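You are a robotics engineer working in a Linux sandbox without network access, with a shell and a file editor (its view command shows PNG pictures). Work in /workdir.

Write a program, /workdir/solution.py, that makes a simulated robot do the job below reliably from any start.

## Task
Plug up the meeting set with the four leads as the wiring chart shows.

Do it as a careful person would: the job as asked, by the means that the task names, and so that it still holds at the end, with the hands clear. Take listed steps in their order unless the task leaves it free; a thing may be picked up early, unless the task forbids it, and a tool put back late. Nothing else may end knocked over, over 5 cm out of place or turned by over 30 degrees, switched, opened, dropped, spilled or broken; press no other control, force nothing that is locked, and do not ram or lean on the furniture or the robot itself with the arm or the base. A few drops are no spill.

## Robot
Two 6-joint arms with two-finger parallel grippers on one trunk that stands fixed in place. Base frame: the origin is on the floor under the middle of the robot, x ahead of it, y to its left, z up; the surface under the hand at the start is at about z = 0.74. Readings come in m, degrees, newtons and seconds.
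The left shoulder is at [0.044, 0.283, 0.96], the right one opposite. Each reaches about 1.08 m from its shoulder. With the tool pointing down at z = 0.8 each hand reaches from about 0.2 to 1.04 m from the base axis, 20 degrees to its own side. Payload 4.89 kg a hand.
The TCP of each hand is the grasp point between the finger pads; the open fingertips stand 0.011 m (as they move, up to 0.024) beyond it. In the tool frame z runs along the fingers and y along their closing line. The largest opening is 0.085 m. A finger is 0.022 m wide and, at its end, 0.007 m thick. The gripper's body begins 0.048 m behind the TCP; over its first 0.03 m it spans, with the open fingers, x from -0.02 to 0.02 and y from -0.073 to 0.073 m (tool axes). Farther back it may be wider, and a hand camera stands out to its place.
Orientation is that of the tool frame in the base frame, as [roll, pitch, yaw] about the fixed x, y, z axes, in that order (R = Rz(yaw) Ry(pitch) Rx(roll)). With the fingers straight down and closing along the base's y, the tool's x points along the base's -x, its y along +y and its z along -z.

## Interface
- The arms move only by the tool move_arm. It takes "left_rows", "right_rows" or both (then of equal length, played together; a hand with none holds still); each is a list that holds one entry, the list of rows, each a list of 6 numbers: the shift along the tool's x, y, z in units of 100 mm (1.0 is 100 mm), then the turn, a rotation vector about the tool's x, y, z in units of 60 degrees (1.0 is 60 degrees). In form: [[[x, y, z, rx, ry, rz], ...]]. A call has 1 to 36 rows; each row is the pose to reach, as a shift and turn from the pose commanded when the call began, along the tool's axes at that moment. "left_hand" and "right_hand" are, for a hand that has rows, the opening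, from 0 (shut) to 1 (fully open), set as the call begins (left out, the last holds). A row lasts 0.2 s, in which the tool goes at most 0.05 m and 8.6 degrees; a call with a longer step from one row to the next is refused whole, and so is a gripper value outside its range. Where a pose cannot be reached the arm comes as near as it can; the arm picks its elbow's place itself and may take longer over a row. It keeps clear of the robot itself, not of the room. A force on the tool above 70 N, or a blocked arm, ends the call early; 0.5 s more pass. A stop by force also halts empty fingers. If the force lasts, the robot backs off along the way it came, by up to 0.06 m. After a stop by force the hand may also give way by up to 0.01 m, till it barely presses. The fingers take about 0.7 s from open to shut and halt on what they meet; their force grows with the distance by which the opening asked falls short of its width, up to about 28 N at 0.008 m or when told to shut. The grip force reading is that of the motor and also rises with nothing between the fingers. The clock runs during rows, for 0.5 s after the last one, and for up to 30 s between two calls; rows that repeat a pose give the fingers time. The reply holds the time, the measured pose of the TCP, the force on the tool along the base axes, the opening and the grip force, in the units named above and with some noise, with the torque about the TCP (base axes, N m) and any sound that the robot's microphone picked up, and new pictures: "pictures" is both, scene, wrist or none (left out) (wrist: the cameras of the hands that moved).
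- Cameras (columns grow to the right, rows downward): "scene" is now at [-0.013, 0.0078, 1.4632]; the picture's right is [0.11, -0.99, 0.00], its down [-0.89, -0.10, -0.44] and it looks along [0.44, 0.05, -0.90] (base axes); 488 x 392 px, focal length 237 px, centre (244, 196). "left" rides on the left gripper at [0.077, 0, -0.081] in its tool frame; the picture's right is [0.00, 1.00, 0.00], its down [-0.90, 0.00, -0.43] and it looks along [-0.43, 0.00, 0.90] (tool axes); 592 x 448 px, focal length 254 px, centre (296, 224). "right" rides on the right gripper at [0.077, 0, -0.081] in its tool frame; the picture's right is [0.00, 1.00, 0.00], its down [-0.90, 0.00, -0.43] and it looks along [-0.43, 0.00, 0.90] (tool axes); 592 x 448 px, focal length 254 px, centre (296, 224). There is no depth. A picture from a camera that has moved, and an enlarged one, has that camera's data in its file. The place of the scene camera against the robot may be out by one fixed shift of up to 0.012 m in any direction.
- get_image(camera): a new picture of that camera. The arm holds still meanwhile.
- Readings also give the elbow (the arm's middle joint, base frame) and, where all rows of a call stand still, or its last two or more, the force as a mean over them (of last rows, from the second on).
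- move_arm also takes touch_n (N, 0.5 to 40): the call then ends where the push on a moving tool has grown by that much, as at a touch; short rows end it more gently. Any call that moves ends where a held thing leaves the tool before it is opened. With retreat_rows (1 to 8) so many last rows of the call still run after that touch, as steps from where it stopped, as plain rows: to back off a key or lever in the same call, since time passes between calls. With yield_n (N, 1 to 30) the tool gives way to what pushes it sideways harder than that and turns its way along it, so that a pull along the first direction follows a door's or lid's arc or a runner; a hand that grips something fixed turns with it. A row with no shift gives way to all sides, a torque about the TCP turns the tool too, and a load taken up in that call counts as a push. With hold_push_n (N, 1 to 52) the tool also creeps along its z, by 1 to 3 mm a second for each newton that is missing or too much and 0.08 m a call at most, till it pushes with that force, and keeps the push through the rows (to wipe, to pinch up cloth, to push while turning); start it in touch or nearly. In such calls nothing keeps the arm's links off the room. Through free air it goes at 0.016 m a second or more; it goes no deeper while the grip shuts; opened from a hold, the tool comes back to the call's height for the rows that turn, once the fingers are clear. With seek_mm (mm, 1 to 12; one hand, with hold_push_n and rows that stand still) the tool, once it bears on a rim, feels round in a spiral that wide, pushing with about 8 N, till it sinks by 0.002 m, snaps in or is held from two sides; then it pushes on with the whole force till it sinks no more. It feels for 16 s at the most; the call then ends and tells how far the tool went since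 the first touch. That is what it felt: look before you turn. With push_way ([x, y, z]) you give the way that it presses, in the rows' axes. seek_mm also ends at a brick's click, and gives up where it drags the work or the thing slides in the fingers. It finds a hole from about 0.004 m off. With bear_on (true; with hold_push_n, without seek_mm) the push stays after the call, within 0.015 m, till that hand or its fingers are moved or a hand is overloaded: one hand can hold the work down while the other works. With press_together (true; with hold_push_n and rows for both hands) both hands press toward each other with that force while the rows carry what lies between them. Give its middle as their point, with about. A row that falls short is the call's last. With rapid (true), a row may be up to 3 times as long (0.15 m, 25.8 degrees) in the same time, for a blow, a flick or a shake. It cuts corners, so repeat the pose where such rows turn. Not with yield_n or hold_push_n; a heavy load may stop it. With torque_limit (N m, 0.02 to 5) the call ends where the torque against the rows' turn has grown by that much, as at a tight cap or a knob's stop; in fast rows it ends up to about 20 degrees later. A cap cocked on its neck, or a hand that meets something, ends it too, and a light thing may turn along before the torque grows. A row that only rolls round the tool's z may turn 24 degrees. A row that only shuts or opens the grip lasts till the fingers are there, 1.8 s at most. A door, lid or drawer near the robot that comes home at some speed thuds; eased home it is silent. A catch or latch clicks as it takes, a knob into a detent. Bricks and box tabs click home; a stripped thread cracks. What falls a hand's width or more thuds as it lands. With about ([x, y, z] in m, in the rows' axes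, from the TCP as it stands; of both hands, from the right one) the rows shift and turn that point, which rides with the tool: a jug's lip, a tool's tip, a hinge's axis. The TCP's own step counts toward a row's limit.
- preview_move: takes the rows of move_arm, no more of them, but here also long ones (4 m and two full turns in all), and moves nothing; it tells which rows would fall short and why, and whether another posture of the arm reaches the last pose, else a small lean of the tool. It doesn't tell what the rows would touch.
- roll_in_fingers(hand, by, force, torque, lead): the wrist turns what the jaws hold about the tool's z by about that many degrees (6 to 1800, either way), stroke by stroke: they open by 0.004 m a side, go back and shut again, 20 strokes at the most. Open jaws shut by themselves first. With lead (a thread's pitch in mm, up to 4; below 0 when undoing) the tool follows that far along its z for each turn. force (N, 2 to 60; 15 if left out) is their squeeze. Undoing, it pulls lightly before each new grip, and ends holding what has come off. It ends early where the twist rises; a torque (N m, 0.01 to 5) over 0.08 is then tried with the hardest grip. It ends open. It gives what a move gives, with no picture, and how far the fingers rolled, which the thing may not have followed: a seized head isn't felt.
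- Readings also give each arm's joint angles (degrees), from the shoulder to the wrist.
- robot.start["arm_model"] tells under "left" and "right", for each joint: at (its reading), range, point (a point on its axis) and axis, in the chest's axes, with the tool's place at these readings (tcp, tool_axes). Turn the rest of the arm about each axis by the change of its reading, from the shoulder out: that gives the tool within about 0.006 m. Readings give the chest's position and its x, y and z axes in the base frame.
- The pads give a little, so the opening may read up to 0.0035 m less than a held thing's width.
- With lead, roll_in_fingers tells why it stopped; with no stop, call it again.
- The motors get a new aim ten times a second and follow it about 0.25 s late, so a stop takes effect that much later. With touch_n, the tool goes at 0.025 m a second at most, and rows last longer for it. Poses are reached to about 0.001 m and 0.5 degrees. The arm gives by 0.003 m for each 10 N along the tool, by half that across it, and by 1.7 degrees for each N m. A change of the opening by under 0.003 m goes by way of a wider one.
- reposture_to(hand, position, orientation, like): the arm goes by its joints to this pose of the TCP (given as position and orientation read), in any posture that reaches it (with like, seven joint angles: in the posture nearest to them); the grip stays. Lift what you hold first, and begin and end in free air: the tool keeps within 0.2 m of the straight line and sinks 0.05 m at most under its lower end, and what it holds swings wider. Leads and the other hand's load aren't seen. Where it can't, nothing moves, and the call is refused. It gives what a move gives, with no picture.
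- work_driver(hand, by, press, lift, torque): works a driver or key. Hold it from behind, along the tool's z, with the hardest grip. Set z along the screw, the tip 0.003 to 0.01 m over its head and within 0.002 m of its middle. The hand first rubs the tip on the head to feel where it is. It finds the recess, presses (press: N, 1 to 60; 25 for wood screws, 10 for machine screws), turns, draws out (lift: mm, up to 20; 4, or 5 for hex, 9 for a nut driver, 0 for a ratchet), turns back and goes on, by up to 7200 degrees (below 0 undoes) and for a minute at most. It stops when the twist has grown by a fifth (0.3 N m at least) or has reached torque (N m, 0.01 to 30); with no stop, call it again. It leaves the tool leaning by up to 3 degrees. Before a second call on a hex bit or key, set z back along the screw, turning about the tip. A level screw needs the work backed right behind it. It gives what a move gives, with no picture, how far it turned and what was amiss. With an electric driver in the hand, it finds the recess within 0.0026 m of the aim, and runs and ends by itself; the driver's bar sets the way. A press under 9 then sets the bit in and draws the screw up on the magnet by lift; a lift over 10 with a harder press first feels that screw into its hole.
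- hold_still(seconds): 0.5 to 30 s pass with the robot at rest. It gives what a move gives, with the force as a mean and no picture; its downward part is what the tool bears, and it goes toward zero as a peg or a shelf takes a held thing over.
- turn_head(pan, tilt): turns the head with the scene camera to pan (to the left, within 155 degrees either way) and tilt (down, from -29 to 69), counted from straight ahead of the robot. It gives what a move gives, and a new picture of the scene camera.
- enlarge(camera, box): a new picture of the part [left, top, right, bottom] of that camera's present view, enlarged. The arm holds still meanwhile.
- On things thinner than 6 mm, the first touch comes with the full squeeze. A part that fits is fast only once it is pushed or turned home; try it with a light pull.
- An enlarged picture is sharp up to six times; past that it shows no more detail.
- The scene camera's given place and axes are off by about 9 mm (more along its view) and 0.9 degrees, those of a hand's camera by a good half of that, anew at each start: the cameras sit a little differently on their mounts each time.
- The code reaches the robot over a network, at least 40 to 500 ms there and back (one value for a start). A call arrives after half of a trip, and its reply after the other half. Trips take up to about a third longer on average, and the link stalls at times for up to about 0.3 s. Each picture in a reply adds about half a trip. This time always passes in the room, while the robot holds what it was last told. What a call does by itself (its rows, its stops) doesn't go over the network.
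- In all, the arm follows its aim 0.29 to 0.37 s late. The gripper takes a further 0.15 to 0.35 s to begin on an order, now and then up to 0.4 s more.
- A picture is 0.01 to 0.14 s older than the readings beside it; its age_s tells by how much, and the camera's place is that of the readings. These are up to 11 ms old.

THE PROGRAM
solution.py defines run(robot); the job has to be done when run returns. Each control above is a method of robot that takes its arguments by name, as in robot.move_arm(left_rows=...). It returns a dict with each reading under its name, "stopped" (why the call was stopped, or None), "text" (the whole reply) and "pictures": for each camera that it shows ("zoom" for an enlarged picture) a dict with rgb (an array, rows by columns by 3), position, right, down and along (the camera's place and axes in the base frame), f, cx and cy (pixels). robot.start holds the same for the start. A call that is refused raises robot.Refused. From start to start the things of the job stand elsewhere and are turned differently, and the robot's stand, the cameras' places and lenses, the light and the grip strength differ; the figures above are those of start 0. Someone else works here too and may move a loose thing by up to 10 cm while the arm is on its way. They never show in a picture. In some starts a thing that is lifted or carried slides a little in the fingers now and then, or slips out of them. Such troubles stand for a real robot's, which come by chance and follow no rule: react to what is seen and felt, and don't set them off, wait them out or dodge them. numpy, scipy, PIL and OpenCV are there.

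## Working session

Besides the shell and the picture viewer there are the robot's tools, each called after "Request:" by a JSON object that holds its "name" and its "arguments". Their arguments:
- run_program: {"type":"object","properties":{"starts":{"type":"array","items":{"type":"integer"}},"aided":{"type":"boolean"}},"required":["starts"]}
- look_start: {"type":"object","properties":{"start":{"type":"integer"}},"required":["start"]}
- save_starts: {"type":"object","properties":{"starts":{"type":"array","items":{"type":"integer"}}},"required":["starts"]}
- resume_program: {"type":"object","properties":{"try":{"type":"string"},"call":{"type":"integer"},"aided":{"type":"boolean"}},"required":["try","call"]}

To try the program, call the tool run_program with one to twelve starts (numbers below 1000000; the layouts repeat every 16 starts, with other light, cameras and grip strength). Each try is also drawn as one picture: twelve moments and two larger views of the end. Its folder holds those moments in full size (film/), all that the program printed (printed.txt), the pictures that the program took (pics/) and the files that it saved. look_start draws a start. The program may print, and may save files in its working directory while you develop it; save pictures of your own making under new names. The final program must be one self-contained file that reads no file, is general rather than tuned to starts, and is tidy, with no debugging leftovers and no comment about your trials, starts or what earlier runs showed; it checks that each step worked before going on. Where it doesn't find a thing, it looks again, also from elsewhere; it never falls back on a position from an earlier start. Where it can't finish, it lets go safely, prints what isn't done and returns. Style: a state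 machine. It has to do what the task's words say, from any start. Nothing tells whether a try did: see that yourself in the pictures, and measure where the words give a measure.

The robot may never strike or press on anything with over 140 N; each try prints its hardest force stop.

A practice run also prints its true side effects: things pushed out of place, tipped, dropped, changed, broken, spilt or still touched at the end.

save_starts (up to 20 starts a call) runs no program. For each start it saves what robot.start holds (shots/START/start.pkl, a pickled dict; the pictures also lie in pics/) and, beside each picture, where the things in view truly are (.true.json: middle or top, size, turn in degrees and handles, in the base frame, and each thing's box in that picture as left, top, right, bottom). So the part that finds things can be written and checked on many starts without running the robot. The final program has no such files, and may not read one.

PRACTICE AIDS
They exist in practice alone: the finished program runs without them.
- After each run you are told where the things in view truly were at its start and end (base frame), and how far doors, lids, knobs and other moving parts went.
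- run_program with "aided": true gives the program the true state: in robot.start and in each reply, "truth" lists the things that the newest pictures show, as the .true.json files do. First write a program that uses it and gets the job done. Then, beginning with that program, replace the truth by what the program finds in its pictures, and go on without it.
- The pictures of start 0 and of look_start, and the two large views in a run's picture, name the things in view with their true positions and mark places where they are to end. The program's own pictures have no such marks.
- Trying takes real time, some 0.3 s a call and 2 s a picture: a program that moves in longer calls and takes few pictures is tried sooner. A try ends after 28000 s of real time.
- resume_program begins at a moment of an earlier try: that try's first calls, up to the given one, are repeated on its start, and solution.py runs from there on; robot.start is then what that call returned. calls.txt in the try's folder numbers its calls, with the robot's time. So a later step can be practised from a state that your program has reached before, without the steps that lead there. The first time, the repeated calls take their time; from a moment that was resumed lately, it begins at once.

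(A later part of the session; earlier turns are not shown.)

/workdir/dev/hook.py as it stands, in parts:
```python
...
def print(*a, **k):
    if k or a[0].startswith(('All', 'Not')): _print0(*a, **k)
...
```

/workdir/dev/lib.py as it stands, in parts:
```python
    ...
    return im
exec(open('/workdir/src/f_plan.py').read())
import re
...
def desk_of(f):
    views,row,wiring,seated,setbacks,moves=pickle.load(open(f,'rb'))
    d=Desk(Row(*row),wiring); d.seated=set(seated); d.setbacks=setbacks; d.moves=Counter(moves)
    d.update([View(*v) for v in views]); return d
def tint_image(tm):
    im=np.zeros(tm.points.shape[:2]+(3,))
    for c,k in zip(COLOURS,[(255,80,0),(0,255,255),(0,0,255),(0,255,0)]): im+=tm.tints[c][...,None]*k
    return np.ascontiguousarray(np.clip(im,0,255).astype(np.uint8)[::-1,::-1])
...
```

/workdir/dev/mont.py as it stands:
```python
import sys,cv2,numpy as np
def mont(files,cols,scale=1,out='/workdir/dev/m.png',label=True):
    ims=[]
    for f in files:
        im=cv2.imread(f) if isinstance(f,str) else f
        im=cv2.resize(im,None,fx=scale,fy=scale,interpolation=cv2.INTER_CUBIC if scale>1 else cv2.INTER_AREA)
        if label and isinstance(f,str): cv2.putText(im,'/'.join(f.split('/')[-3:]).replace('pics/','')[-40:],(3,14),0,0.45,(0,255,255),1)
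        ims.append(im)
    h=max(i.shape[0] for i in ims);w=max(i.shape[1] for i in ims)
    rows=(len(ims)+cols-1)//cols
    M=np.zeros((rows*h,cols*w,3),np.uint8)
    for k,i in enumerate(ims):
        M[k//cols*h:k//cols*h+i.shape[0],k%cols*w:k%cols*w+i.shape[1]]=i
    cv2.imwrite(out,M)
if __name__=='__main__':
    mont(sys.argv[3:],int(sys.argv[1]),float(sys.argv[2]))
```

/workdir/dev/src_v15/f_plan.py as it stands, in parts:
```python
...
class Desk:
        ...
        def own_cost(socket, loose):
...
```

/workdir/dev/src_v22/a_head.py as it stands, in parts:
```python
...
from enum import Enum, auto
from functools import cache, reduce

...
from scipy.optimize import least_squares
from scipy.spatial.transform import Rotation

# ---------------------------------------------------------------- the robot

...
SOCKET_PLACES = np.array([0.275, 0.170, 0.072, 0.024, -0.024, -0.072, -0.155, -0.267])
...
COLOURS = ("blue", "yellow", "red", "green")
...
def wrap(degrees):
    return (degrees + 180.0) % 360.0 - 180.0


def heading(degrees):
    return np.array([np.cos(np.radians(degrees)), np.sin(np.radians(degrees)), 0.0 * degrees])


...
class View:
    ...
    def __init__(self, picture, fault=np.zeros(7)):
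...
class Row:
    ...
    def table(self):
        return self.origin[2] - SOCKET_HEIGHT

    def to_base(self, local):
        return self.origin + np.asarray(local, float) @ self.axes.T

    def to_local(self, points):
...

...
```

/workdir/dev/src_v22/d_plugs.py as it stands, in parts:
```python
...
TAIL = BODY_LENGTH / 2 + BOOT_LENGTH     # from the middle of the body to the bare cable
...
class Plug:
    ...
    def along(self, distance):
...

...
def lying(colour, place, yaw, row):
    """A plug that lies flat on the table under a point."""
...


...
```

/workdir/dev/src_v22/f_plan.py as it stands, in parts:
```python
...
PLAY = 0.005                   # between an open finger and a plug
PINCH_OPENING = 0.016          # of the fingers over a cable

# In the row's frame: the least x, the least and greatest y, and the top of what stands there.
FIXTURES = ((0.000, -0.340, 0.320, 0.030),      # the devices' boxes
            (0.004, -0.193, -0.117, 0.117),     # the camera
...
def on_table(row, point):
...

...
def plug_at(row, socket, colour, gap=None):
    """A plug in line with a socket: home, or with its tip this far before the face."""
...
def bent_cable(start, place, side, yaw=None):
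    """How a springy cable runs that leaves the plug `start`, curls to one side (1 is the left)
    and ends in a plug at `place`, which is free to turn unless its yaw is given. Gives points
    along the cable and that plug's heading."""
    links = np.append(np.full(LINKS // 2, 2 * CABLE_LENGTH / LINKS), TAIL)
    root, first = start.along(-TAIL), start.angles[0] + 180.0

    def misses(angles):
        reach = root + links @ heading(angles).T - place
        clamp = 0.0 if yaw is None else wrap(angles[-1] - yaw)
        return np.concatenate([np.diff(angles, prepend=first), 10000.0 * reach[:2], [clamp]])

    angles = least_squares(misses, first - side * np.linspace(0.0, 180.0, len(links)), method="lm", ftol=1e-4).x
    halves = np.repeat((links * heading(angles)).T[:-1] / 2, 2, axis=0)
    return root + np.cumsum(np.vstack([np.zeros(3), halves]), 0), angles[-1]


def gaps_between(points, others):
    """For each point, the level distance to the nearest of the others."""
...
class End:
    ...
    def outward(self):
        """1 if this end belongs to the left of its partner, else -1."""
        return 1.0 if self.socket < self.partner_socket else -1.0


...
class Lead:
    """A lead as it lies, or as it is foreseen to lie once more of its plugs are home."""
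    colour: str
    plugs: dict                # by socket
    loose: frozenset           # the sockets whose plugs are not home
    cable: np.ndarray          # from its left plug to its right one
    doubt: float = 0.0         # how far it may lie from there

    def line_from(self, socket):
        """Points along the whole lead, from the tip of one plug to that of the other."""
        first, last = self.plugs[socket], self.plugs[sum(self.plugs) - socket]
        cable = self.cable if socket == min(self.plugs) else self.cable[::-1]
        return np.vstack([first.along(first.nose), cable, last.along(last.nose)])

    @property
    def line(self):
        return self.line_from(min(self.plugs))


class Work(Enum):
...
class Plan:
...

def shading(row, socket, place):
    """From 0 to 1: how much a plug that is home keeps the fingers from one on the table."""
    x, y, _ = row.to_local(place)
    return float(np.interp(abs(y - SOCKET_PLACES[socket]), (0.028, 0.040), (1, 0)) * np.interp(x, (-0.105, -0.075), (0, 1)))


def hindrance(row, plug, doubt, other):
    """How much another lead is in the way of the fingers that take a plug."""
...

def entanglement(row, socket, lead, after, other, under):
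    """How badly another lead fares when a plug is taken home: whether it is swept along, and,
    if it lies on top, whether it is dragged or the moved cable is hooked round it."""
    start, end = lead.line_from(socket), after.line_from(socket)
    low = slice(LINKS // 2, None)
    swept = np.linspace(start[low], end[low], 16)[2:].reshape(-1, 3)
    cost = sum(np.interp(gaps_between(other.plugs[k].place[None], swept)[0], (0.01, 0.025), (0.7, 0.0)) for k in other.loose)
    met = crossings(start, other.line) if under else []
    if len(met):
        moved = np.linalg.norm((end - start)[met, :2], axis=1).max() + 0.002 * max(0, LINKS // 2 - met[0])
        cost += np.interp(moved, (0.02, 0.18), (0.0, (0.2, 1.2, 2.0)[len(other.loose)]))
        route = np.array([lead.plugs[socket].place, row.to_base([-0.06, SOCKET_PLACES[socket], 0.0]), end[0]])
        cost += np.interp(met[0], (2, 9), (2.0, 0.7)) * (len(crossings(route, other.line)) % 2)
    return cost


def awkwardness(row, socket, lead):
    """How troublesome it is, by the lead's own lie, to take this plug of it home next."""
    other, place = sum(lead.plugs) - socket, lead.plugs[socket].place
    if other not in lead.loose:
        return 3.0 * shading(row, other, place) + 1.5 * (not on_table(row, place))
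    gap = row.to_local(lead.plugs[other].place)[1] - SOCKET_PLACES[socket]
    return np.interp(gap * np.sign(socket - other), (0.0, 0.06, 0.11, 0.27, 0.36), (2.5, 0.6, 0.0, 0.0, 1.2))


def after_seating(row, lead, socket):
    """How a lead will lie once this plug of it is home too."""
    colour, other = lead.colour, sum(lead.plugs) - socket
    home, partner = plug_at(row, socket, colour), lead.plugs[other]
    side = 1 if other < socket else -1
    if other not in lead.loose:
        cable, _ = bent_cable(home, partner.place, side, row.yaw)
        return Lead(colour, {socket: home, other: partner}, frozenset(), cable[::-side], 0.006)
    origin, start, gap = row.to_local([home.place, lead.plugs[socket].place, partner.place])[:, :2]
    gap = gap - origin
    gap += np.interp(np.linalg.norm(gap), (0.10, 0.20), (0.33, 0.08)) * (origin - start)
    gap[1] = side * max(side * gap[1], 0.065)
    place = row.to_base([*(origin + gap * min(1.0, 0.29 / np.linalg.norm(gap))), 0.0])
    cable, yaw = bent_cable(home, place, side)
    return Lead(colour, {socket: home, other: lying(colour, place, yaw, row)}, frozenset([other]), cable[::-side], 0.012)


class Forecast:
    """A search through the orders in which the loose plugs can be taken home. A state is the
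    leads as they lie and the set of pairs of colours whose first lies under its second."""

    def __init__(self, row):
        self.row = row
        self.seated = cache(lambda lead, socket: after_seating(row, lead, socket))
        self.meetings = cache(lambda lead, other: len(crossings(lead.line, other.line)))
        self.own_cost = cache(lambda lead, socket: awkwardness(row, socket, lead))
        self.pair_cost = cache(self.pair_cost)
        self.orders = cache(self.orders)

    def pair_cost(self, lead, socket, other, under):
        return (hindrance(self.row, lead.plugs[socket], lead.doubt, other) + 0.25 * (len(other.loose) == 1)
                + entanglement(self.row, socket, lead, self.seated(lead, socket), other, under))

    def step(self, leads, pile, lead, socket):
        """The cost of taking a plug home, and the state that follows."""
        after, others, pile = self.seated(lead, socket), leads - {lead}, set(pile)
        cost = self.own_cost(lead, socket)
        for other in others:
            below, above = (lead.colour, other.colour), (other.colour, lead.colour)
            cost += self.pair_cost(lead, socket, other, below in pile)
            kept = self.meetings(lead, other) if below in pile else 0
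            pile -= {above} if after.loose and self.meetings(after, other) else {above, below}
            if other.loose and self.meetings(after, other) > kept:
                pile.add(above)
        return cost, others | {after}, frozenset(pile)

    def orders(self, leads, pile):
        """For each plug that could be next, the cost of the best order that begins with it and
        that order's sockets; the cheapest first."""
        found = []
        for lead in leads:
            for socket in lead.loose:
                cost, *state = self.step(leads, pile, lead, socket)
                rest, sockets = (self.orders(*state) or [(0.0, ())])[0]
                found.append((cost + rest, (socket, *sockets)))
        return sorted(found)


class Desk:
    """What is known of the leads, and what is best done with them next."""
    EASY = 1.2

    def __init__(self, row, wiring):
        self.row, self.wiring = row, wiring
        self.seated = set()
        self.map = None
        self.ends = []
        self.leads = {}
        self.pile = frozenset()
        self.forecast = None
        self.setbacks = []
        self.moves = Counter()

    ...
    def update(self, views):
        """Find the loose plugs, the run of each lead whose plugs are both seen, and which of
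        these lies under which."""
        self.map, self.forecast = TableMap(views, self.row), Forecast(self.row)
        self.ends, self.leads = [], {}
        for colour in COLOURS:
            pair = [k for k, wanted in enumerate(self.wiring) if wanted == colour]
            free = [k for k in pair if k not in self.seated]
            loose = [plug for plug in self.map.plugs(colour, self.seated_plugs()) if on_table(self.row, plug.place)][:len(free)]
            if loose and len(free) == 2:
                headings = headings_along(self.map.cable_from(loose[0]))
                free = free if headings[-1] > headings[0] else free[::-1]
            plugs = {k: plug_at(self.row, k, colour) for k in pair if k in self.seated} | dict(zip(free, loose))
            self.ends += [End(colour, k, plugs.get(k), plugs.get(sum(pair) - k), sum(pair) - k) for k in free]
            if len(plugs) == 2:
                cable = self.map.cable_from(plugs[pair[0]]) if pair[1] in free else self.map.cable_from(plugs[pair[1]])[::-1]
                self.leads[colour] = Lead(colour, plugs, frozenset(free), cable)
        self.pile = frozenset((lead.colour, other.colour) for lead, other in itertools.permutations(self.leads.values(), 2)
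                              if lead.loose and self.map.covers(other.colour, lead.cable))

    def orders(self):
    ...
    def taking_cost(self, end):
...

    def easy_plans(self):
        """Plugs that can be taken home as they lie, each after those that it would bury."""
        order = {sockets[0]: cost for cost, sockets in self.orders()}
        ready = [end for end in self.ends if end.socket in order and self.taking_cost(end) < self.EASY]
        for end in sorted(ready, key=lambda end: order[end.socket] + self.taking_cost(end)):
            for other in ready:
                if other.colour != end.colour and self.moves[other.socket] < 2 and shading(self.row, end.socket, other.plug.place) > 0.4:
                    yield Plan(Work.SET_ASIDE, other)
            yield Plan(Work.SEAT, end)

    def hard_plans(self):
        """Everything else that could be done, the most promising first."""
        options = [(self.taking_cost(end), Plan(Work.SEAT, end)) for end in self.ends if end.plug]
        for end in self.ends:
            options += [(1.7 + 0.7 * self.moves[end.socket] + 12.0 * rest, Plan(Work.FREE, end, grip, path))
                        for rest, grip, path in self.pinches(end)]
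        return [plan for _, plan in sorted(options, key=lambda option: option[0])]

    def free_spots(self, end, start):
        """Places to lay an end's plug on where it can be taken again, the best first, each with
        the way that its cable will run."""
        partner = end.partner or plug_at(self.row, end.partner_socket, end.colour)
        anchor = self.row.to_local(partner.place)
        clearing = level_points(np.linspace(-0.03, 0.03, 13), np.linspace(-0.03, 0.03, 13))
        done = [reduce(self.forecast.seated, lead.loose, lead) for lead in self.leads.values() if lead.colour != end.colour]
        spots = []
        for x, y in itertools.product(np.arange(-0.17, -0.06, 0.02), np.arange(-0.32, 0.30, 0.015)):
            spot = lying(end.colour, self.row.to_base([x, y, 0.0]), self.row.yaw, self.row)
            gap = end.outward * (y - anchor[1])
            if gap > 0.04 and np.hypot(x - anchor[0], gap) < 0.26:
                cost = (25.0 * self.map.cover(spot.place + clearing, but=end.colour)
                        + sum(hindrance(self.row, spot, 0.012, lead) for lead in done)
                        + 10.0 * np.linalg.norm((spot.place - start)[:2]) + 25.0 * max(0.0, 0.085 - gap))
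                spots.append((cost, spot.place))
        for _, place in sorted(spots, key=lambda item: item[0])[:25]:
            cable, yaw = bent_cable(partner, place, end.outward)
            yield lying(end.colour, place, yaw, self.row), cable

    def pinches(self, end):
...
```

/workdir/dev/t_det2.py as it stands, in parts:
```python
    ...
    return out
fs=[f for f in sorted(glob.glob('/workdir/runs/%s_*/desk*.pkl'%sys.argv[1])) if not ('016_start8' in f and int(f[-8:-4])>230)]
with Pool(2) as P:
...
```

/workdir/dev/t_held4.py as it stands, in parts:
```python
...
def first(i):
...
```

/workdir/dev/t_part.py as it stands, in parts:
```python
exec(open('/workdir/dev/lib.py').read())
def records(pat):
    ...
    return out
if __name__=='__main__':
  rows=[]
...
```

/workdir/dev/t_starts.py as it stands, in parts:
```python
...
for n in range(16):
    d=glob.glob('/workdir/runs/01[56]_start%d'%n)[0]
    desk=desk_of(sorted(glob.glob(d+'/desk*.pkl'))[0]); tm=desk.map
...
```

```bash
cd /workdir && cat > dev/t_part2.py <<'E'
exec(open('/workdir/dev/t_part.py').read().split("if __name__")[0])
R=[]
for run,k,o,a,p,q in records(sys.argv[1:]):
    s=1 if k<o else -1
    f=np.array([1,-s]); org=np.array([-15,SOCKET_PLACES[k]*1000])
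    R.append([*(a[0]-org)*f,*(p[0]-org)*f,*(q[0]-org)*f, q[1]*s])
R=np.array(R); d=np.hypot(R[:,2],R[:,3]); m=d>215
X=np.c_[R[m,0],R[m,2],R[m,3],np.ones(m.sum())]
for j in (4,5):
    for cols in ([3],[1,3],[0,1,3],[0,1,2,3]):
        c=np.linalg.lstsq(X[:,cols],R[m,j],rcond=None)[0]; print(j,cols,c.round(2),np.std(X[:,cols]@c-R[m,j]).round(1))
print(m.sum())
E
python3 dev/t_part2.py '022*'; python3 dev/t_part2.py '022*' '01[56]*'; tail -32 runs/022_start23/log.txt | cut -c1-200
```

```text
4 [3] [-75.78] 24.4
4 [1, 3] [  0.47 -39.47] 18.6
4 [0, 1, 3] [  0.06   0.45 -37.58] 18.6
4 [0, 1, 2, 3] [ 0.08  0.45 -0.3  42.72] 16.5
5 [3] [215.87] 21.7
5 [1, 3] [ -0.12 206.36] 21.3
5 [0, 1, 3] [ -0.22  -0.01 198.97] 20.4
5 [0, 1, 2, 3] [ -0.23  -0.02   0.15 158.84] 20.0
23
4 [3] [-76.35] 30.3
4 [1, 3] [  0.61 -29.06] 19.7
4 [0, 1, 3] [  0.13   0.53 -25.89] 19.3
4 [0, 1, 2, 3] [ 0.13  0.56 -0.11  4.25] 18.8
5 [3] [225.96] 28.7
5 [1, 3] [ -0.12 216.73] 28.3
5 [0, 1, 3] [  0.23  -0.24 222.1 ] 27.6
5 [0, 1, 2, 3] [  0.25  -0.3    0.3  139.21] 24.9
71
PUSH (t=461)
    #237 t463.2 l n3 [-43.8 274.5  22.4] [-179.4, 15.0, 179.8] F[ 0.4 -0.4 -0.5] w15.1 g29 
    #238 t464.3 l n2 [-41.8 276.5  22.9] [-179.4, 15.0, 179.8] F[ 0.4  0.  -0.3] w15.1 g29 
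    #239 t465.5 l n2 [-42.8 276.3  21.8] [-179.4, 15.0, 179.8] F[0.3 0.  0.2] w15.1 g29 
    #240 t468.7 l n13 [-21.3 275.8  22.5] [180.0, 14.4, 179.8] F[-1.1 -0.2  0.6] w14.7 g28 touch_n=20.00 | heard: snap | touch
  HOME 0 blue misses 0 [1.2 0.  0.1]
RELEASE (t=469)
    #241 t470.7 l n4 [-21.3 275.8  22.5] [180.0, 14.4, 179.8] F[-0.2 -0.1 -0.2] w24.1 g0 left_hand=0.28
    #242 t472.0 l n3 [-25.3 276.   52.4] [-179.9, 14.4, 179.8] F[0.7 0.3 0.6] w24.1 g0 
SURVEY (t=472)
LOOK_CLOSELY (t=472)
    #243 t476.2 l n17 [-318.1  716.1  306.9] [-179.8, 0.3, 179.7] F[-0.1  0.   0.1] w24.1 g0 
    #244 t480.4 l n17 [-48.6 169.2 255.9] [179.6, -10.3, -179.5] F[ 0.4 -0.8  0.2] w24.1 g0 r n17 [ -50.2 -169.8  259. ] [-179.8, -10.0, -179.9] F[-0.2  0.1 -0.4] w25.9 g0 
    #245 enlarge left
      fit blue [-14.7 275.3  -1.7] [0.4 1.1 0.6] share 0.95  change [ 1.   0.9 -1.8] [0.6 1.1 0.3]
    #246 enlarge left
      fit yellow [-15.  169.3  -1.6] [ 0.   2.3 -0.1] share 0.96  change [ 0.7 -0.1 -1.7] [-0.1  2.3  0. ]
    #247 enlarge left
      fit blue [-14.9  71.1  -1.9] [-0.3  1.3 -0.9] share 0.95  change [ 0.8 -0.3 -2. ] [-0.9  1.3 -0.3]
    #248 enlarge left
      fit yellow [-16.9  26.2  -1.9] [-10.5  -0.3   0.1] share 0.97  change [-1.2  2.8 -2. ] [  0.   -0.3 -10.5]
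    #249 enlarge right
      fit red [-13.7 -23.   -0.9] [ 0.5  0.9 -0.3] share 0.99  change [ 0.6  0.4 -0.8] [-0.3  0.9  0.6]
    #250 enlarge right
      fit green [-13.4 -71.2  -2.5] [0.8 0.7 0.3] share 0.97  change [ 1.   0.3 -2.4] [0.3 0.7 0.8]
    #251 enlarge right
      fit red [ -13.8 -154.1   -1.4] [0.1 0.7 0.4] share 0.99  change [ 0.5  0.3 -1.3] [0.4 0.7 0.1]
    #252 enlarge right
      fit green [ -13.6 -268.    -2.8] [-0.5 -0.6 -0.2] share 0.95  change [ 0.7 -1.5 -2.7] [-0.2 -0.6 -0.5]
FINISH (t=480)
    #253 t488.8 l n17 [-316.   719.8  310.4] [-179.8, 0.0, 180.0] F[-0.3  0.1  0.1] w24.1 g0 r n17 [-320.4 -662.4  309.9] [179.6, 0.0, 179.8] F[-0.8  0.  -0.3] w25.9 g0 
  END [0, 1, 2, 3, 4, 5, 6, 7] rounds 11 troubles 0 calls 253 t 489
```

```bash
cd /workdir && python3 - <<'E'
import re
p='src/f_plan.py'; s=open(p).read()
def rep(a,b):
    global s
    assert s.count(a)==1,(s.count(a),a)
    s=s.replace(a,b)
rep('''    return float(np.interp(abs(y - SOCKET_PLACES[socket]), (0.028, 0.040), (1, 0)) * np.interp(x, (-0.105, -0.075), (0, 1)))
''','''    return np.interp(abs(y - SOCKET_PLACES[socket]), (0.033, 0.046), (1, 0)) * np.interp(x, (-0.090, -0.060), (0, 1))
''')
rep('''    """How badly another lead fares when a plug is taken home: whether it is swept along, and,
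    if it lies on top, whether it is dragged or the moved cable is hooked round it."""''',
'''    """How badly another lead fares when a plug is moved: whether it is swept along, and, if it
    lies on top, whether it is dragged or the moved cable is hooked round it."""''')
rep('''        route = np.array([lead.plugs[socket].place, row.to_base([-0.06, SOCKET_PLACES[socket], 0.0]), end[0]])
''','''        goal = after.plugs[socket]
        route = np.array([lead.plugs[socket].place, goal.along(0.0 if socket in after.loose else -0.045), goal.place])
''')
rep('def entanglement(row, socket, lead, after, other, under):','def entanglement(socket, lead, after, other, under):')
a=s.index('    origin, start, gap = row.to_local('); b=s.index('class Forecast:')
s=s[:a]+'''    gap = (partner.place - home.place) @ row.axes
    drawn = np.interp(np.linalg.norm(gap), (0.19, 0.24), (0.0, 1.0))
    place = partner.place + drawn * row.axes @ ([0.5 * gap[0] - 0.037, 0.215 * side, gap[2]] - gap)
    cable, yaw = bent_cable(home, place, side)
    plugs = {socket: home, other: lying(colour, place, yaw, row)}
    return Lead(colour, plugs, frozenset([other]), cable[::-side], 0.008 + 0.014 * drawn)


'''+s[b:]
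rep('''    """How a lead will lie once this plug of it is home too."""''','''    """How a lead will lie once this plug of it is home too. The cable draws a far partner along."""''')
rep('''    def pair_cost(self, lead, socket, other, under):
        return (hindrance(self.row, lead.plugs[socket], lead.doubt, other) + 0.25 * (len(other.loose) == 1)
                + entanglement(self.row, socket, lead, self.seated(lead, socket), other, under))

    def step(self, leads, pile, lead, socket):
        """The cost of taking a plug home, and the state that follows."""
        after, others, pile = self.seated(lead, socket), leads - {lead}, set(pile)
        cost = self.own_cost(lead, socket)
''','''    def pair_cost(self, socket, lead, after, other, under):
        return (hindrance(self.row, lead.plugs[socket], lead.doubt, other) + 0.25 * (len(other.loose) == 1)
                + entanglement(socket, lead, after, other, under))

    def step(self, leads, pile, socket, lead, after):
        """What the other leads add to the cost of moving a plug, and the state that follows."""
        cost, others, pile = 0.0, leads - {lead}, set(pile)
''')
rep('cost += self.pair_cost(lead, socket, other, below in pile)','cost += self.pair_cost(socket, lead, after, other, below in pile)')
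rep('''                cost, *state = self.step(leads, pile, lead, socket)
                rest, sockets = (self.orders(*state) or [(0.0, ())])[0]
                found.append((cost + rest, (socket, *sockets)))
        return sorted(found)
''','''                cost, sockets = self.outlook(leads, pile, socket, lead, self.seated(lead, socket))
                found.append((cost + self.own_cost(lead, socket), (socket, *sockets)))
        return sorted(found)

    def outlook(self, leads, pile, socket, lead, after):
        """The cost of a move together with the best order that can follow it, and that order."""
        cost, *state = self.step(leads, pile, socket, lead, after)
        rest, sockets = (self.orders(*state) or [(0.0, ())])[0]
        return cost + rest, sockets
''')
a=s.index('    def easy_plans(self):'); b=s.index('    def hard_plans(self):')
s=s[:a]+'''    def easy_plans(self):
        """What can be done with the plugs that lie open, the most promising first."""
        options, leads = [], frozenset(self.leads.values())
        order = {sockets[0]: cost for cost, sockets in self.orders()}
        for end in self.ends:
            if end.socket not in order or (taking := self.taking_cost(end)) > self.EASY:
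                continue
            options.append((taking + order[end.socket], Plan(Work.SEAT, end)))
            if self.moves[end.socket] < 2 and order[end.socket] > self.DETOUR:
                lead = self.leads[end.colour]
                for spot, cable in itertools.islice(self.free_spots(end, end.plug.place), 8):
                    after = Lead(end.colour, lead.plugs | {end.socket: spot}, lead.loose, cable[::-end.outward], 0.008)
                    cost, _ = self.forecast.outlook(leads, self.pile, end.socket, lead, after)
                    options.append((taking + cost + self.DETOUR, Plan(Work.SET_ASIDE, end, goal=spot)))
        return [plan for _, plan in sorted(options, key=lambda option: option[0])]

'''+s[b:]
rep('''    EASY = 1.2
''','''    EASY = 1.2                 # the greatest cost of taking a plug that counts as lying open
    DETOUR = 0.9               # the cost of setting a plug aside
''')
rep('return 1.0 if self.socket < self.partner_socket else -1.0','return 1 if self.socket < self.partner_socket else -1')
rep('''        for _, place in sorted(spots, key=lambda item: item[0])[:25]:
            cable, yaw = bent_cable(partner, place, end.outward)
            yield lying(end.colour, place, yaw, self.row), cable
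''','''        given = [start]
        for _, place in sorted(spots, key=lambda item: item[0]):
            if gaps_between(place[None], np.array(given))[0] > 0.028:
                given.append(place)
                cable, yaw = bent_cable(partner, place, end.outward)
                yield lying(end.colour, place, yaw, self.row), cable
''')
rep('np.hypot(x - anchor[0], gap) < 0.26:','np.hypot(x - anchor[0], gap) < (0.24 if end.partner_socket in self.seated else 0.19):')
rep('+ 10.0 * np.linalg.norm((spot.place - start)[:2])','+ 7.0 * np.linalg.norm((spot.place - start)[:2])')
open(p,'w').write(s)
E
cat > dev/t_order.py <<'E'
exec(open('/workdir/dev/lib.py').read())
def story(desk):
    """play the forecast forward, with asides"""
    t=time.time(); plans=desk.easy_plans(); t=time.time()-t
    F=desk.forecast; state=(frozenset(desk.leads.values()),desk.pile); txt=''; extra=[]
    o=desk.orders()
    if not plans: return 'none',state,[],t
    p=plans[0]; first=p.end.socket; total=0
    if p.work is Work.SET_ASIDE:
        lead=desk.leads[p.end.colour]
        cable,_=bent_cable(p.end.partner,p.goal.place,p.end.outward)
        after=Lead(lead.colour,lead.plugs|{first:p.goal},lead.loose,cable[::-p.end.outward],0.008)
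        c,*state=F.step(*state,first,lead,after); txt+='A%s%d:%.1f'%(lead.colour[0],first,c); extra.append((p.end.plug.place,p.goal.place)); total=c+desk.DETOUR
        seq=F.orders(*state)[0][1]
    else: seq=[s for c,s in o if s[0]==first][0]
    for k in seq:
        lead=[l for l in state[0] if k in l.loose][0]
        c,*state=F.step(*state,k,lead,F.seated(lead,k)); c+=F.own_cost(lead,k); txt+=' %s%d:%.1f'%(lead.colour[0],k,c); total+=c
    return '%.1f/%.1f %s'%(total,o[0][0],txt),state,extra,t
def pic(desk,label):
    txt,state,extra,t=story(desk); tm=desk.map
    print(label,txt,'|',[a[0]+'<'+b[0] for a,b in desk.pile],'%.1fs'%t)
    im=tint_image(tm)
    def P(p):
        c = (desk.row.to_local(p)[:2] - tm.low) / tm.STEP
        return int(im.shape[1] - 1 - c[1]), int(im.shape[0] - 1 - c[0])
    for l in state[0]:
        for p in l.cable: cv2.circle(im,P(p),1,(200,200,200),-1)
    for a,b in extra: cv2.arrowedLine(im,P(a),P(b),(255,0,255),2)
    cv2.putText(im,'%s: %s'%(label,txt),(4,im.shape[0]-10),0,0.66,(255,255,255),2)
    return im
if __name__=='__main__':
    from multiprocessing import Pool
    fs=sys.argv[1:] or [sorted(glob.glob(glob.glob('/workdir/runs/01[56]_start%d'%n)[0]+'/desk*.pkl'))[0] for n in range(16)]
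    def one(f): return pic(desk_of(f),f.split('start')[-1].replace('/desk0','#').replace('.pkl',''))
    mont([one(f) for f in fs],3,0.62)
E
nproc; python3 dev/t_order.py
```

```text
2
0#022 6.1/7.0 Ab2:0.0 y3:0.0 y1:0.0 b0:0.9 b2:1.4 g7:0.0 g5:0.4 r4:0.9 r6:1.6 | ['r<g'] 15.4s
1#022 5.7/6.5 Ar6:0.0 g7:1.0 g5:0.0 b0:0.0 b2:0.2 r4:0.8 r6:0.1 y3:1.1 y1:1.6 | ['b<g'] 15.7s
2#022 5.0/6.8 Ay1:0.0 b0:0.1 b2:0.0 y3:0.9 y1:0.4 r4:0.0 r6:0.5 g7:1.1 g5:1.2 | [] 14.8s
3#022 5.7/6.4 Ar4:0.0 b2:1.1 y3:0.2 y1:0.2 b0:1.5 g7:0.0 g5:0.0 r4:0.2 r6:1.5 | [] 15.1s
4#022 5.0/7.3 Ay3:0.0 b0:0.0 b2:0.0 r4:0.9 r6:1.4 y3:0.0 y1:0.7 g7:0.1 g5:1.0 | ['b<y', 'r<g'] 15.8s
5#022 6.0/8.2 Ag5:0.0 y3:0.0 b0:1.3 y1:1.5 b2:0.1 r4:0.2 r6:0.1 g7:0.9 g5:1.1 | ['b<y'] 11.5s
6#022 6.1/8.1 Ab0:0.0 y3:0.8 y1:0.0 b2:0.6 b0:0.1 r4:0.0 r6:0.0 g7:1.9 g5:1.9 | [] 11.4s
7#022 6.2/8.9 Ag7:0.0 b0:0.1 b2:0.0 y3:1.6 y1:2.0 g5:0.0 r4:1.3 r6:0.2 g7:0.1 | [] 12.2s
8#022 8.0/9.4 Ar6:0.0 b0:2.6 b2:0.0 g7:0.9 g5:0.0 y3:1.1 y1:1.4 r4:0.8 r6:0.2 | ['g<b'] 13.0s
9#022 10.5/12.6 Ag7:0.0 g5:2.5 y3:0.2 y1:0.2 b0:1.9 b2:1.2 r4:0.4 r6:0.2 g7:2.9 | ['g<b'] 13.9s
10#022 4.1/4.4 Ab2:0.0 y3:0.0 b0:1.1 y1:1.3 b2:0.1 g7:0.3 g5:0.0 r6:0.4 r4:0.0 | [] 14.4s
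11#022 6.6/7.7 Ay1:0.0 r6:0.5 r4:0.0 g7:2.4 g5:1.2 b0:0.0 b2:0.0 y3:1.3 y1:0.4 | ['b<g'] 17.3s
12#022 5.6/6.6 Ay1:0.0 b2:1.4 b0:0.2 y3:0.0 y1:0.2 g7:0.0 g5:0.2 r4:0.8 r6:2.0 | ['b<y', 'r<g'] 12.8s
13#022 6.0/6.2 Ab2:0.0 y3:0.0 y1:0.0 b0:0.9 b2:0.8 g7:0.0 g5:0.4 r4:1.5 r6:1.5 | ['g<r'] 11.0s
14#022 5.6/8.8 Ay3:0.6 b0:0.7 b2:0.0 g7:1.5 g5:0.0 y3:0.0 y1:0.1 r4:1.8 r6:0.0 | ['y<b'] 9.7s
15#022 5.8/6.0 Ag5:0.0 y3:0.0 b0:0.9 y1:1.4 b2:0.0 r4:0.0 r6:0.0 g7:1.5 g5:1.1 | [] 9.6s
```

View /workdir/dev/m.png

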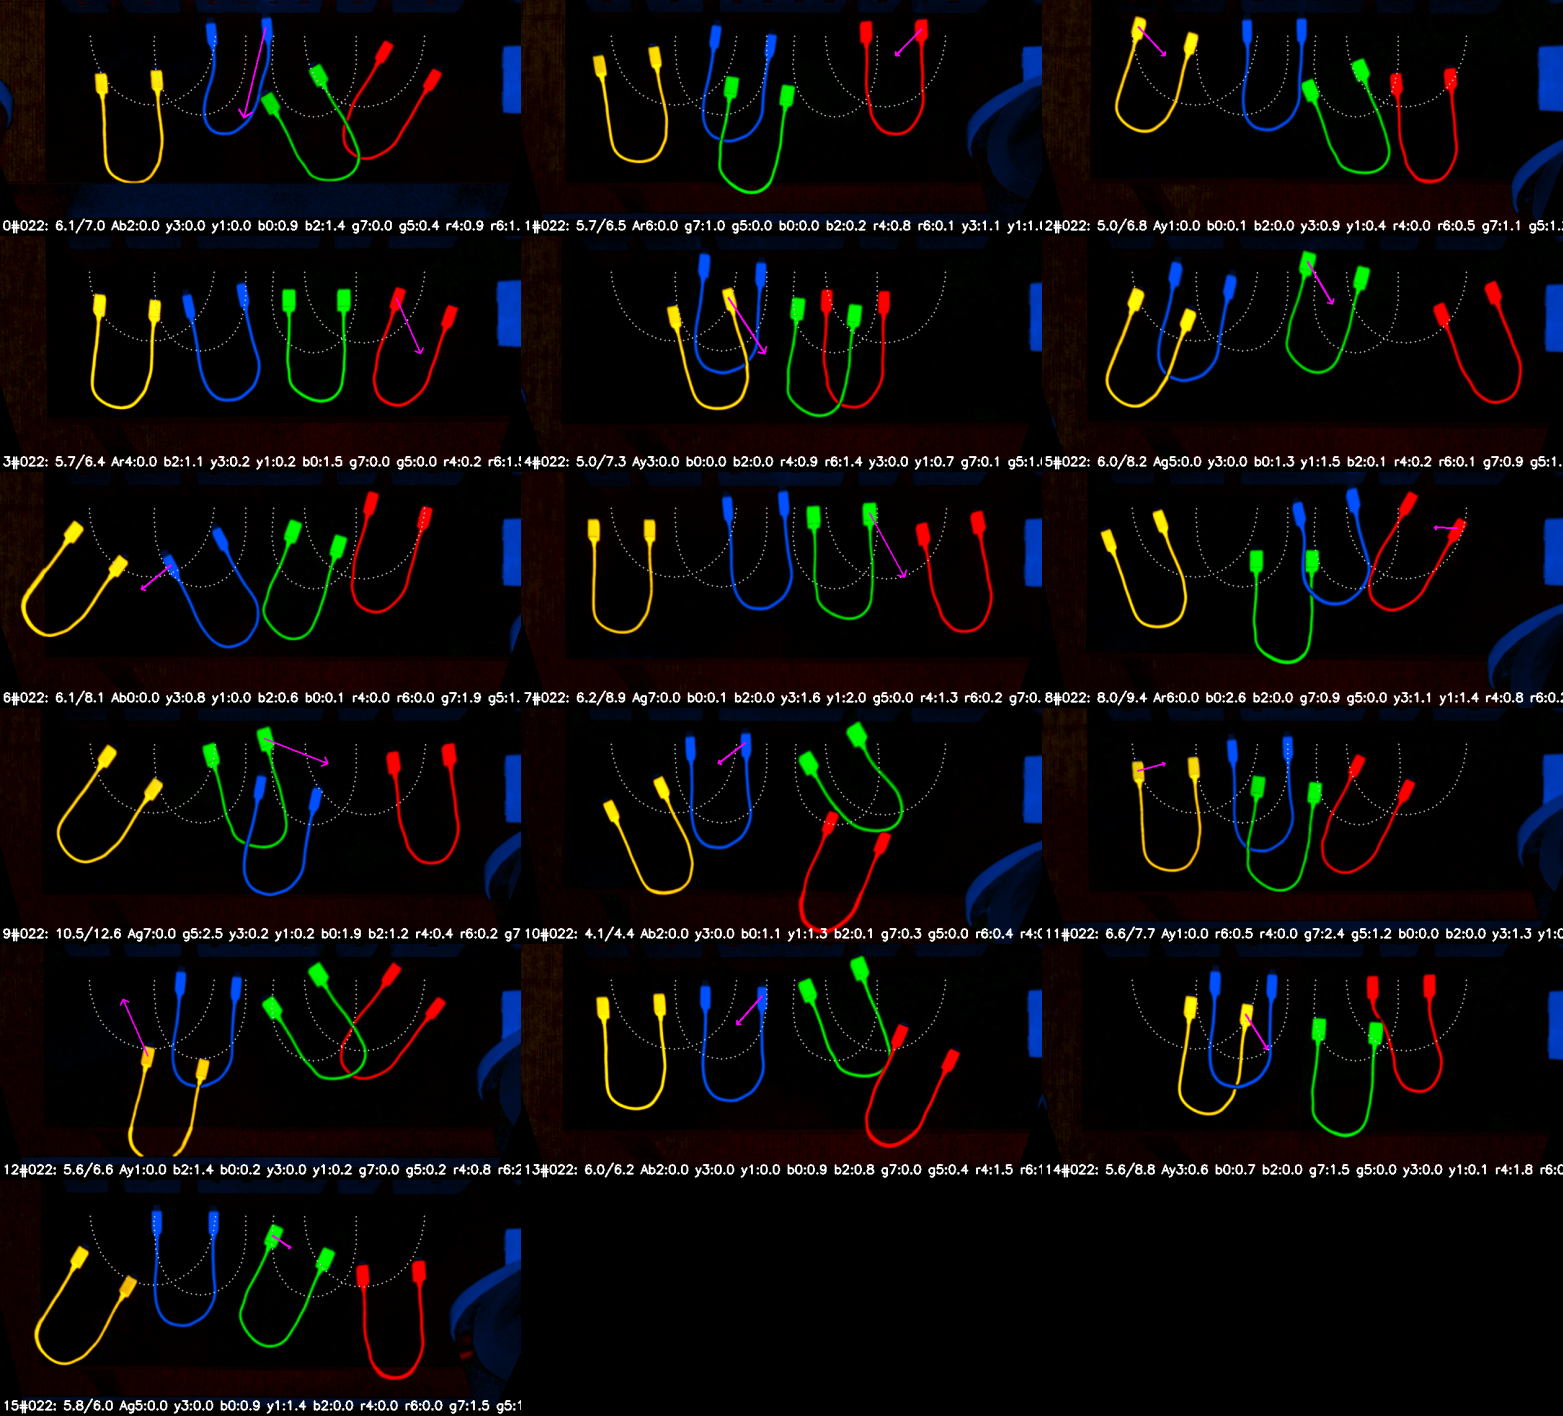

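```bash
cd /workdir && python3 - <<'E'
p='src/f_plan.py'; s=open(p).read()
def rep(a,b):
    global s
    assert s.count(a)==1,(s.count(a),a)
    s=s.replace(a,b)
a=s.index('def shading(row'); b=s.index('def entanglement(')
s=s[:a]+'''def chance_within(gap, limit, doubt):
    """The chance that a gap, known to within `doubt`, is smaller than the limit."""
    return ndtr((limit - gap) / doubt) - ndtr((-limit - gap) / doubt)


def shading(row, socket, place, doubt):
    """The chance that a plug that is home keeps the fingers from one on the table."""
    x, y, _ = row.to_local(place)
    return chance_within(y - SOCKET_PLACES[socket], 0.039, doubt) * ndtr((x + 0.072) / doubt)


def hindrance(row, plug, doubt, other):
    """The cost of the chance that another lead is in the way of the fingers that take a plug."""
    body = np.array([plug.along(-0.007), plug.along(0.007)])
    both = np.hypot(doubt, other.doubt)
    chances = [chance_within(gaps_between(body, other.cable).min(), 0.017, both)]
    for socket, its in other.plugs.items():
        chances.append(chance_within(gaps_between(body, its.place[None]).min(), 0.027, both) if socket in other.loose
                       else shading(row, socket, plug.place, doubt))
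    return BLOCKED * (1.0 - np.prod(1.0 - np.array(chances)))


'''+s[b:]
rep('''        return 3.0 * shading(row, other, place) + 1.5 * (not on_table(row, place))''',
'''        return BLOCKED * shading(row, other, place, lead.doubt) + 1.5 * (not on_table(row, place))''')
rep('doubt: float = 0.0         #','doubt: float = 0.004       #')
rep('''PINCH_OPENING = 0.016          # of the fingers over a cable
''','''PINCH_OPENING = 0.016          # of the fingers over a cable
BLOCKED = 3.0                  # the cost of a plug that the fingers cannot get at
DETOUR = 0.9                   # the cost of setting a plug aside
''')
rep('''    DETOUR = 0.9               # the cost of setting a plug aside
''','')
s=s.replace('self.DETOUR','DETOUR')
a=s.index('def after_seating('); b=s.index('class Forecast:')
s=s[:a]+'''def after_first(row, lead, socket):
    """How a loose lead will lie once this plug of it is home. The cable draws a far partner along."""
    other = sum(lead.plugs) - socket
    home, partner, side = plug_at(row, socket, lead.colour), lead.plugs[other], np.sign(socket - other)
    gap = (partner.place - home.place) @ row.axes
    drawn = np.interp(np.linalg.norm(gap), (0.19, 0.24), (0.0, 1.0))
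    place = partner.place + drawn * row.axes @ ([0.5 * gap[0] - 0.037, 0.215 * side, gap[2]] - gap)
    cable, yaw = bent_cable(home, place, side)
    plugs = {socket: home, other: lying(lead.colour, place, yaw, row)}
    return Lead(lead.colour, plugs, frozenset([other]), cable[::-side], 0.010 + 0.012 * drawn)


def after_both(row, colour, left, right):
    """How a lead will lie once both of its plugs are home."""
    plugs = {socket: plug_at(row, socket, colour) for socket in (left, right)}
    return Lead(colour, plugs, frozenset(), bent_cable(plugs[left], plugs[right].place, -1, row.yaw)[0], 0.008)


'''+s[b:]
rep('''    def __init__(self, row):
        self.row = row
        self.seated = cache(lambda lead, socket: after_seating(row, lead, socket))
''','''    def __init__(self, row, done):
        self.row = row
        self.seated = cache(lambda lead, socket: after_first(row, lead, socket) if len(lead.loose) > 1 else done[lead.colour])
''')
rep('''        self.row, self.wiring = row, wiring
''','''        self.row, self.wiring = row, wiring
        self.pairs = {colour: [k for k, wanted in enumerate(wiring) if wanted == colour] for colour in COLOURS}
        self.done = {colour: after_both(row, colour, *pair) for colour, pair in self.pairs.items()}
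''')
rep('Forecast(self.row)','Forecast(self.row, self.done)')
rep('''        for colour in COLOURS:
            pair = [k for k, wanted in enumerate(self.wiring) if wanted == colour]
''','''        for colour, pair in self.pairs.items():
''')
rep('''        done = [reduce(self.forecast.seated, lead.loose, lead) for lead in self.leads.values() if lead.colour != end.colour]
''','''        done = [lead for colour, lead in self.done.items() if colour != end.colour]
''')
rep('hindrance(self.row, spot, 0.012, lead)','hindrance(self.row, spot, 0.008, lead)')
# analytic jacobian
rep('''    def misses(angles):
        reach = root + links @ heading(angles).T - place
        clamp = 0.0 if yaw is None else wrap(angles[-1] - yaw)
        return np.concatenate([np.diff(angles, prepend=first), 10000.0 * reach[:2], [clamp]])

    angles = least_squares(misses, first - side * np.linspace(0.0, 180.0, len(links)), method="lm", ftol=1e-4).x
''','''    bends = np.eye(len(links)) - np.eye(len(links), k=-1)
    clamp = np.eye(len(links))[-1] * (yaw is not None)

    def misses(angles):
        reach = root + links @ heading(angles).T - place
        return np.concatenate([np.diff(angles, prepend=first), 10000.0 * reach[:2], [clamp @ wrap(angles - (yaw or 0.0))]])

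    def slopes(angles):
        return np.vstack([bends, np.radians(10000.0) * links * heading(angles + 90.0)[:2], clamp])

    angles = least_squares(misses, first - side * np.linspace(0.0, 180.0, len(links)), slopes, method="lm", ftol=1e-4).x
''')
rep('''    root, first = start.along(-TAIL), start.angles[0] + 180.0

''','''    root, first = start.along(-TAIL), start.angles[0] + 180.0
''')
open(p,'w').write(s)
p='src/a_head.py'; s=open(p).read()
rep('from functools import cache, reduce','from functools import cache')
rep('from scipy.spatial.transform import Rotation\n','from scipy.spatial.transform import Rotation\nfrom scipy.special import ndtr\n')
open(p,'w').write(s)
E
sed -i 's/desk.DETOUR/DETOUR/' dev/t_order.py
cat > dev/t_prof.py <<'E'
exec(open('/workdir/dev/lib.py').read())
import cProfile,pstats
d=desk_of(sorted(glob.glob('/workdir/runs/015_start3/desk*.pkl'))[0])
cProfile.run('d.easy_plans()','/tmp/p'); pstats.Stats('/tmp/p').sort_stats('cumtime').print_stats(22)
E
python3 dev/t_prof.py | cut -c1-150 | tail -28
```

```text
   Ordered by: cumulative time
   List reduced from 260 to 22 due to restriction <22>

   ncalls  tottime  percall  cumtime  percall filename:lineno(function)
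        1    0.000    0.000    8.096    8.096 {built-in method builtins.exec}
        1    0.000    0.000    8.096    8.096 <string>:1(<module>)
        1    0.003    0.003    8.096    8.096 <string>:400(easy_plans)
 79168/69    0.263    0.000    7.139    0.103 <string>:314(outlook)
 19750/62    0.245    0.000    6.960    0.112 <string>:304(orders)
    79168    0.833    0.000    6.011    0.000 <string>:292(step)
     5794    0.042    0.000    3.920    0.001 <string>:288(pair_cost)
     5794    0.132    0.000    2.177    0.000 <string>:232(entanglement)
     7006    0.209    0.000    2.042    0.000 <string>:221(hindrance)
     5405    0.080    0.000    1.270    0.000 <string>:103(crossings)
     3643    0.013    0.000    1.246    0.000 <string>:283(<lambda>)
    10810    0.739    0.000    1.088    0.000 <string>:105(straddled)
    20430    0.308    0.000    0.992    0.000 <string>:98(gaps_between)
       69    0.032    0.000    0.933    0.014 <string>:424(free_spots)
    27232    0.040    0.000    0.905    0.000 {built-in method builtins.sum}
    20636    0.158    0.000    0.857    0.000 <string>:180(line_from)
     7537    0.110    0.000    0.777    0.000 <string>:215(shading)
    12976    0.562    0.000    0.696    0.000 <string>:48(turn)
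      191    0.021    0.000    0.657    0.003 <string>:77(bent_cable)
     8225    0.120    0.000    0.649    0.000 <string>:165(to_local)
    10761    0.011    0.000    0.622    0.000 <string>:154(axes)
```

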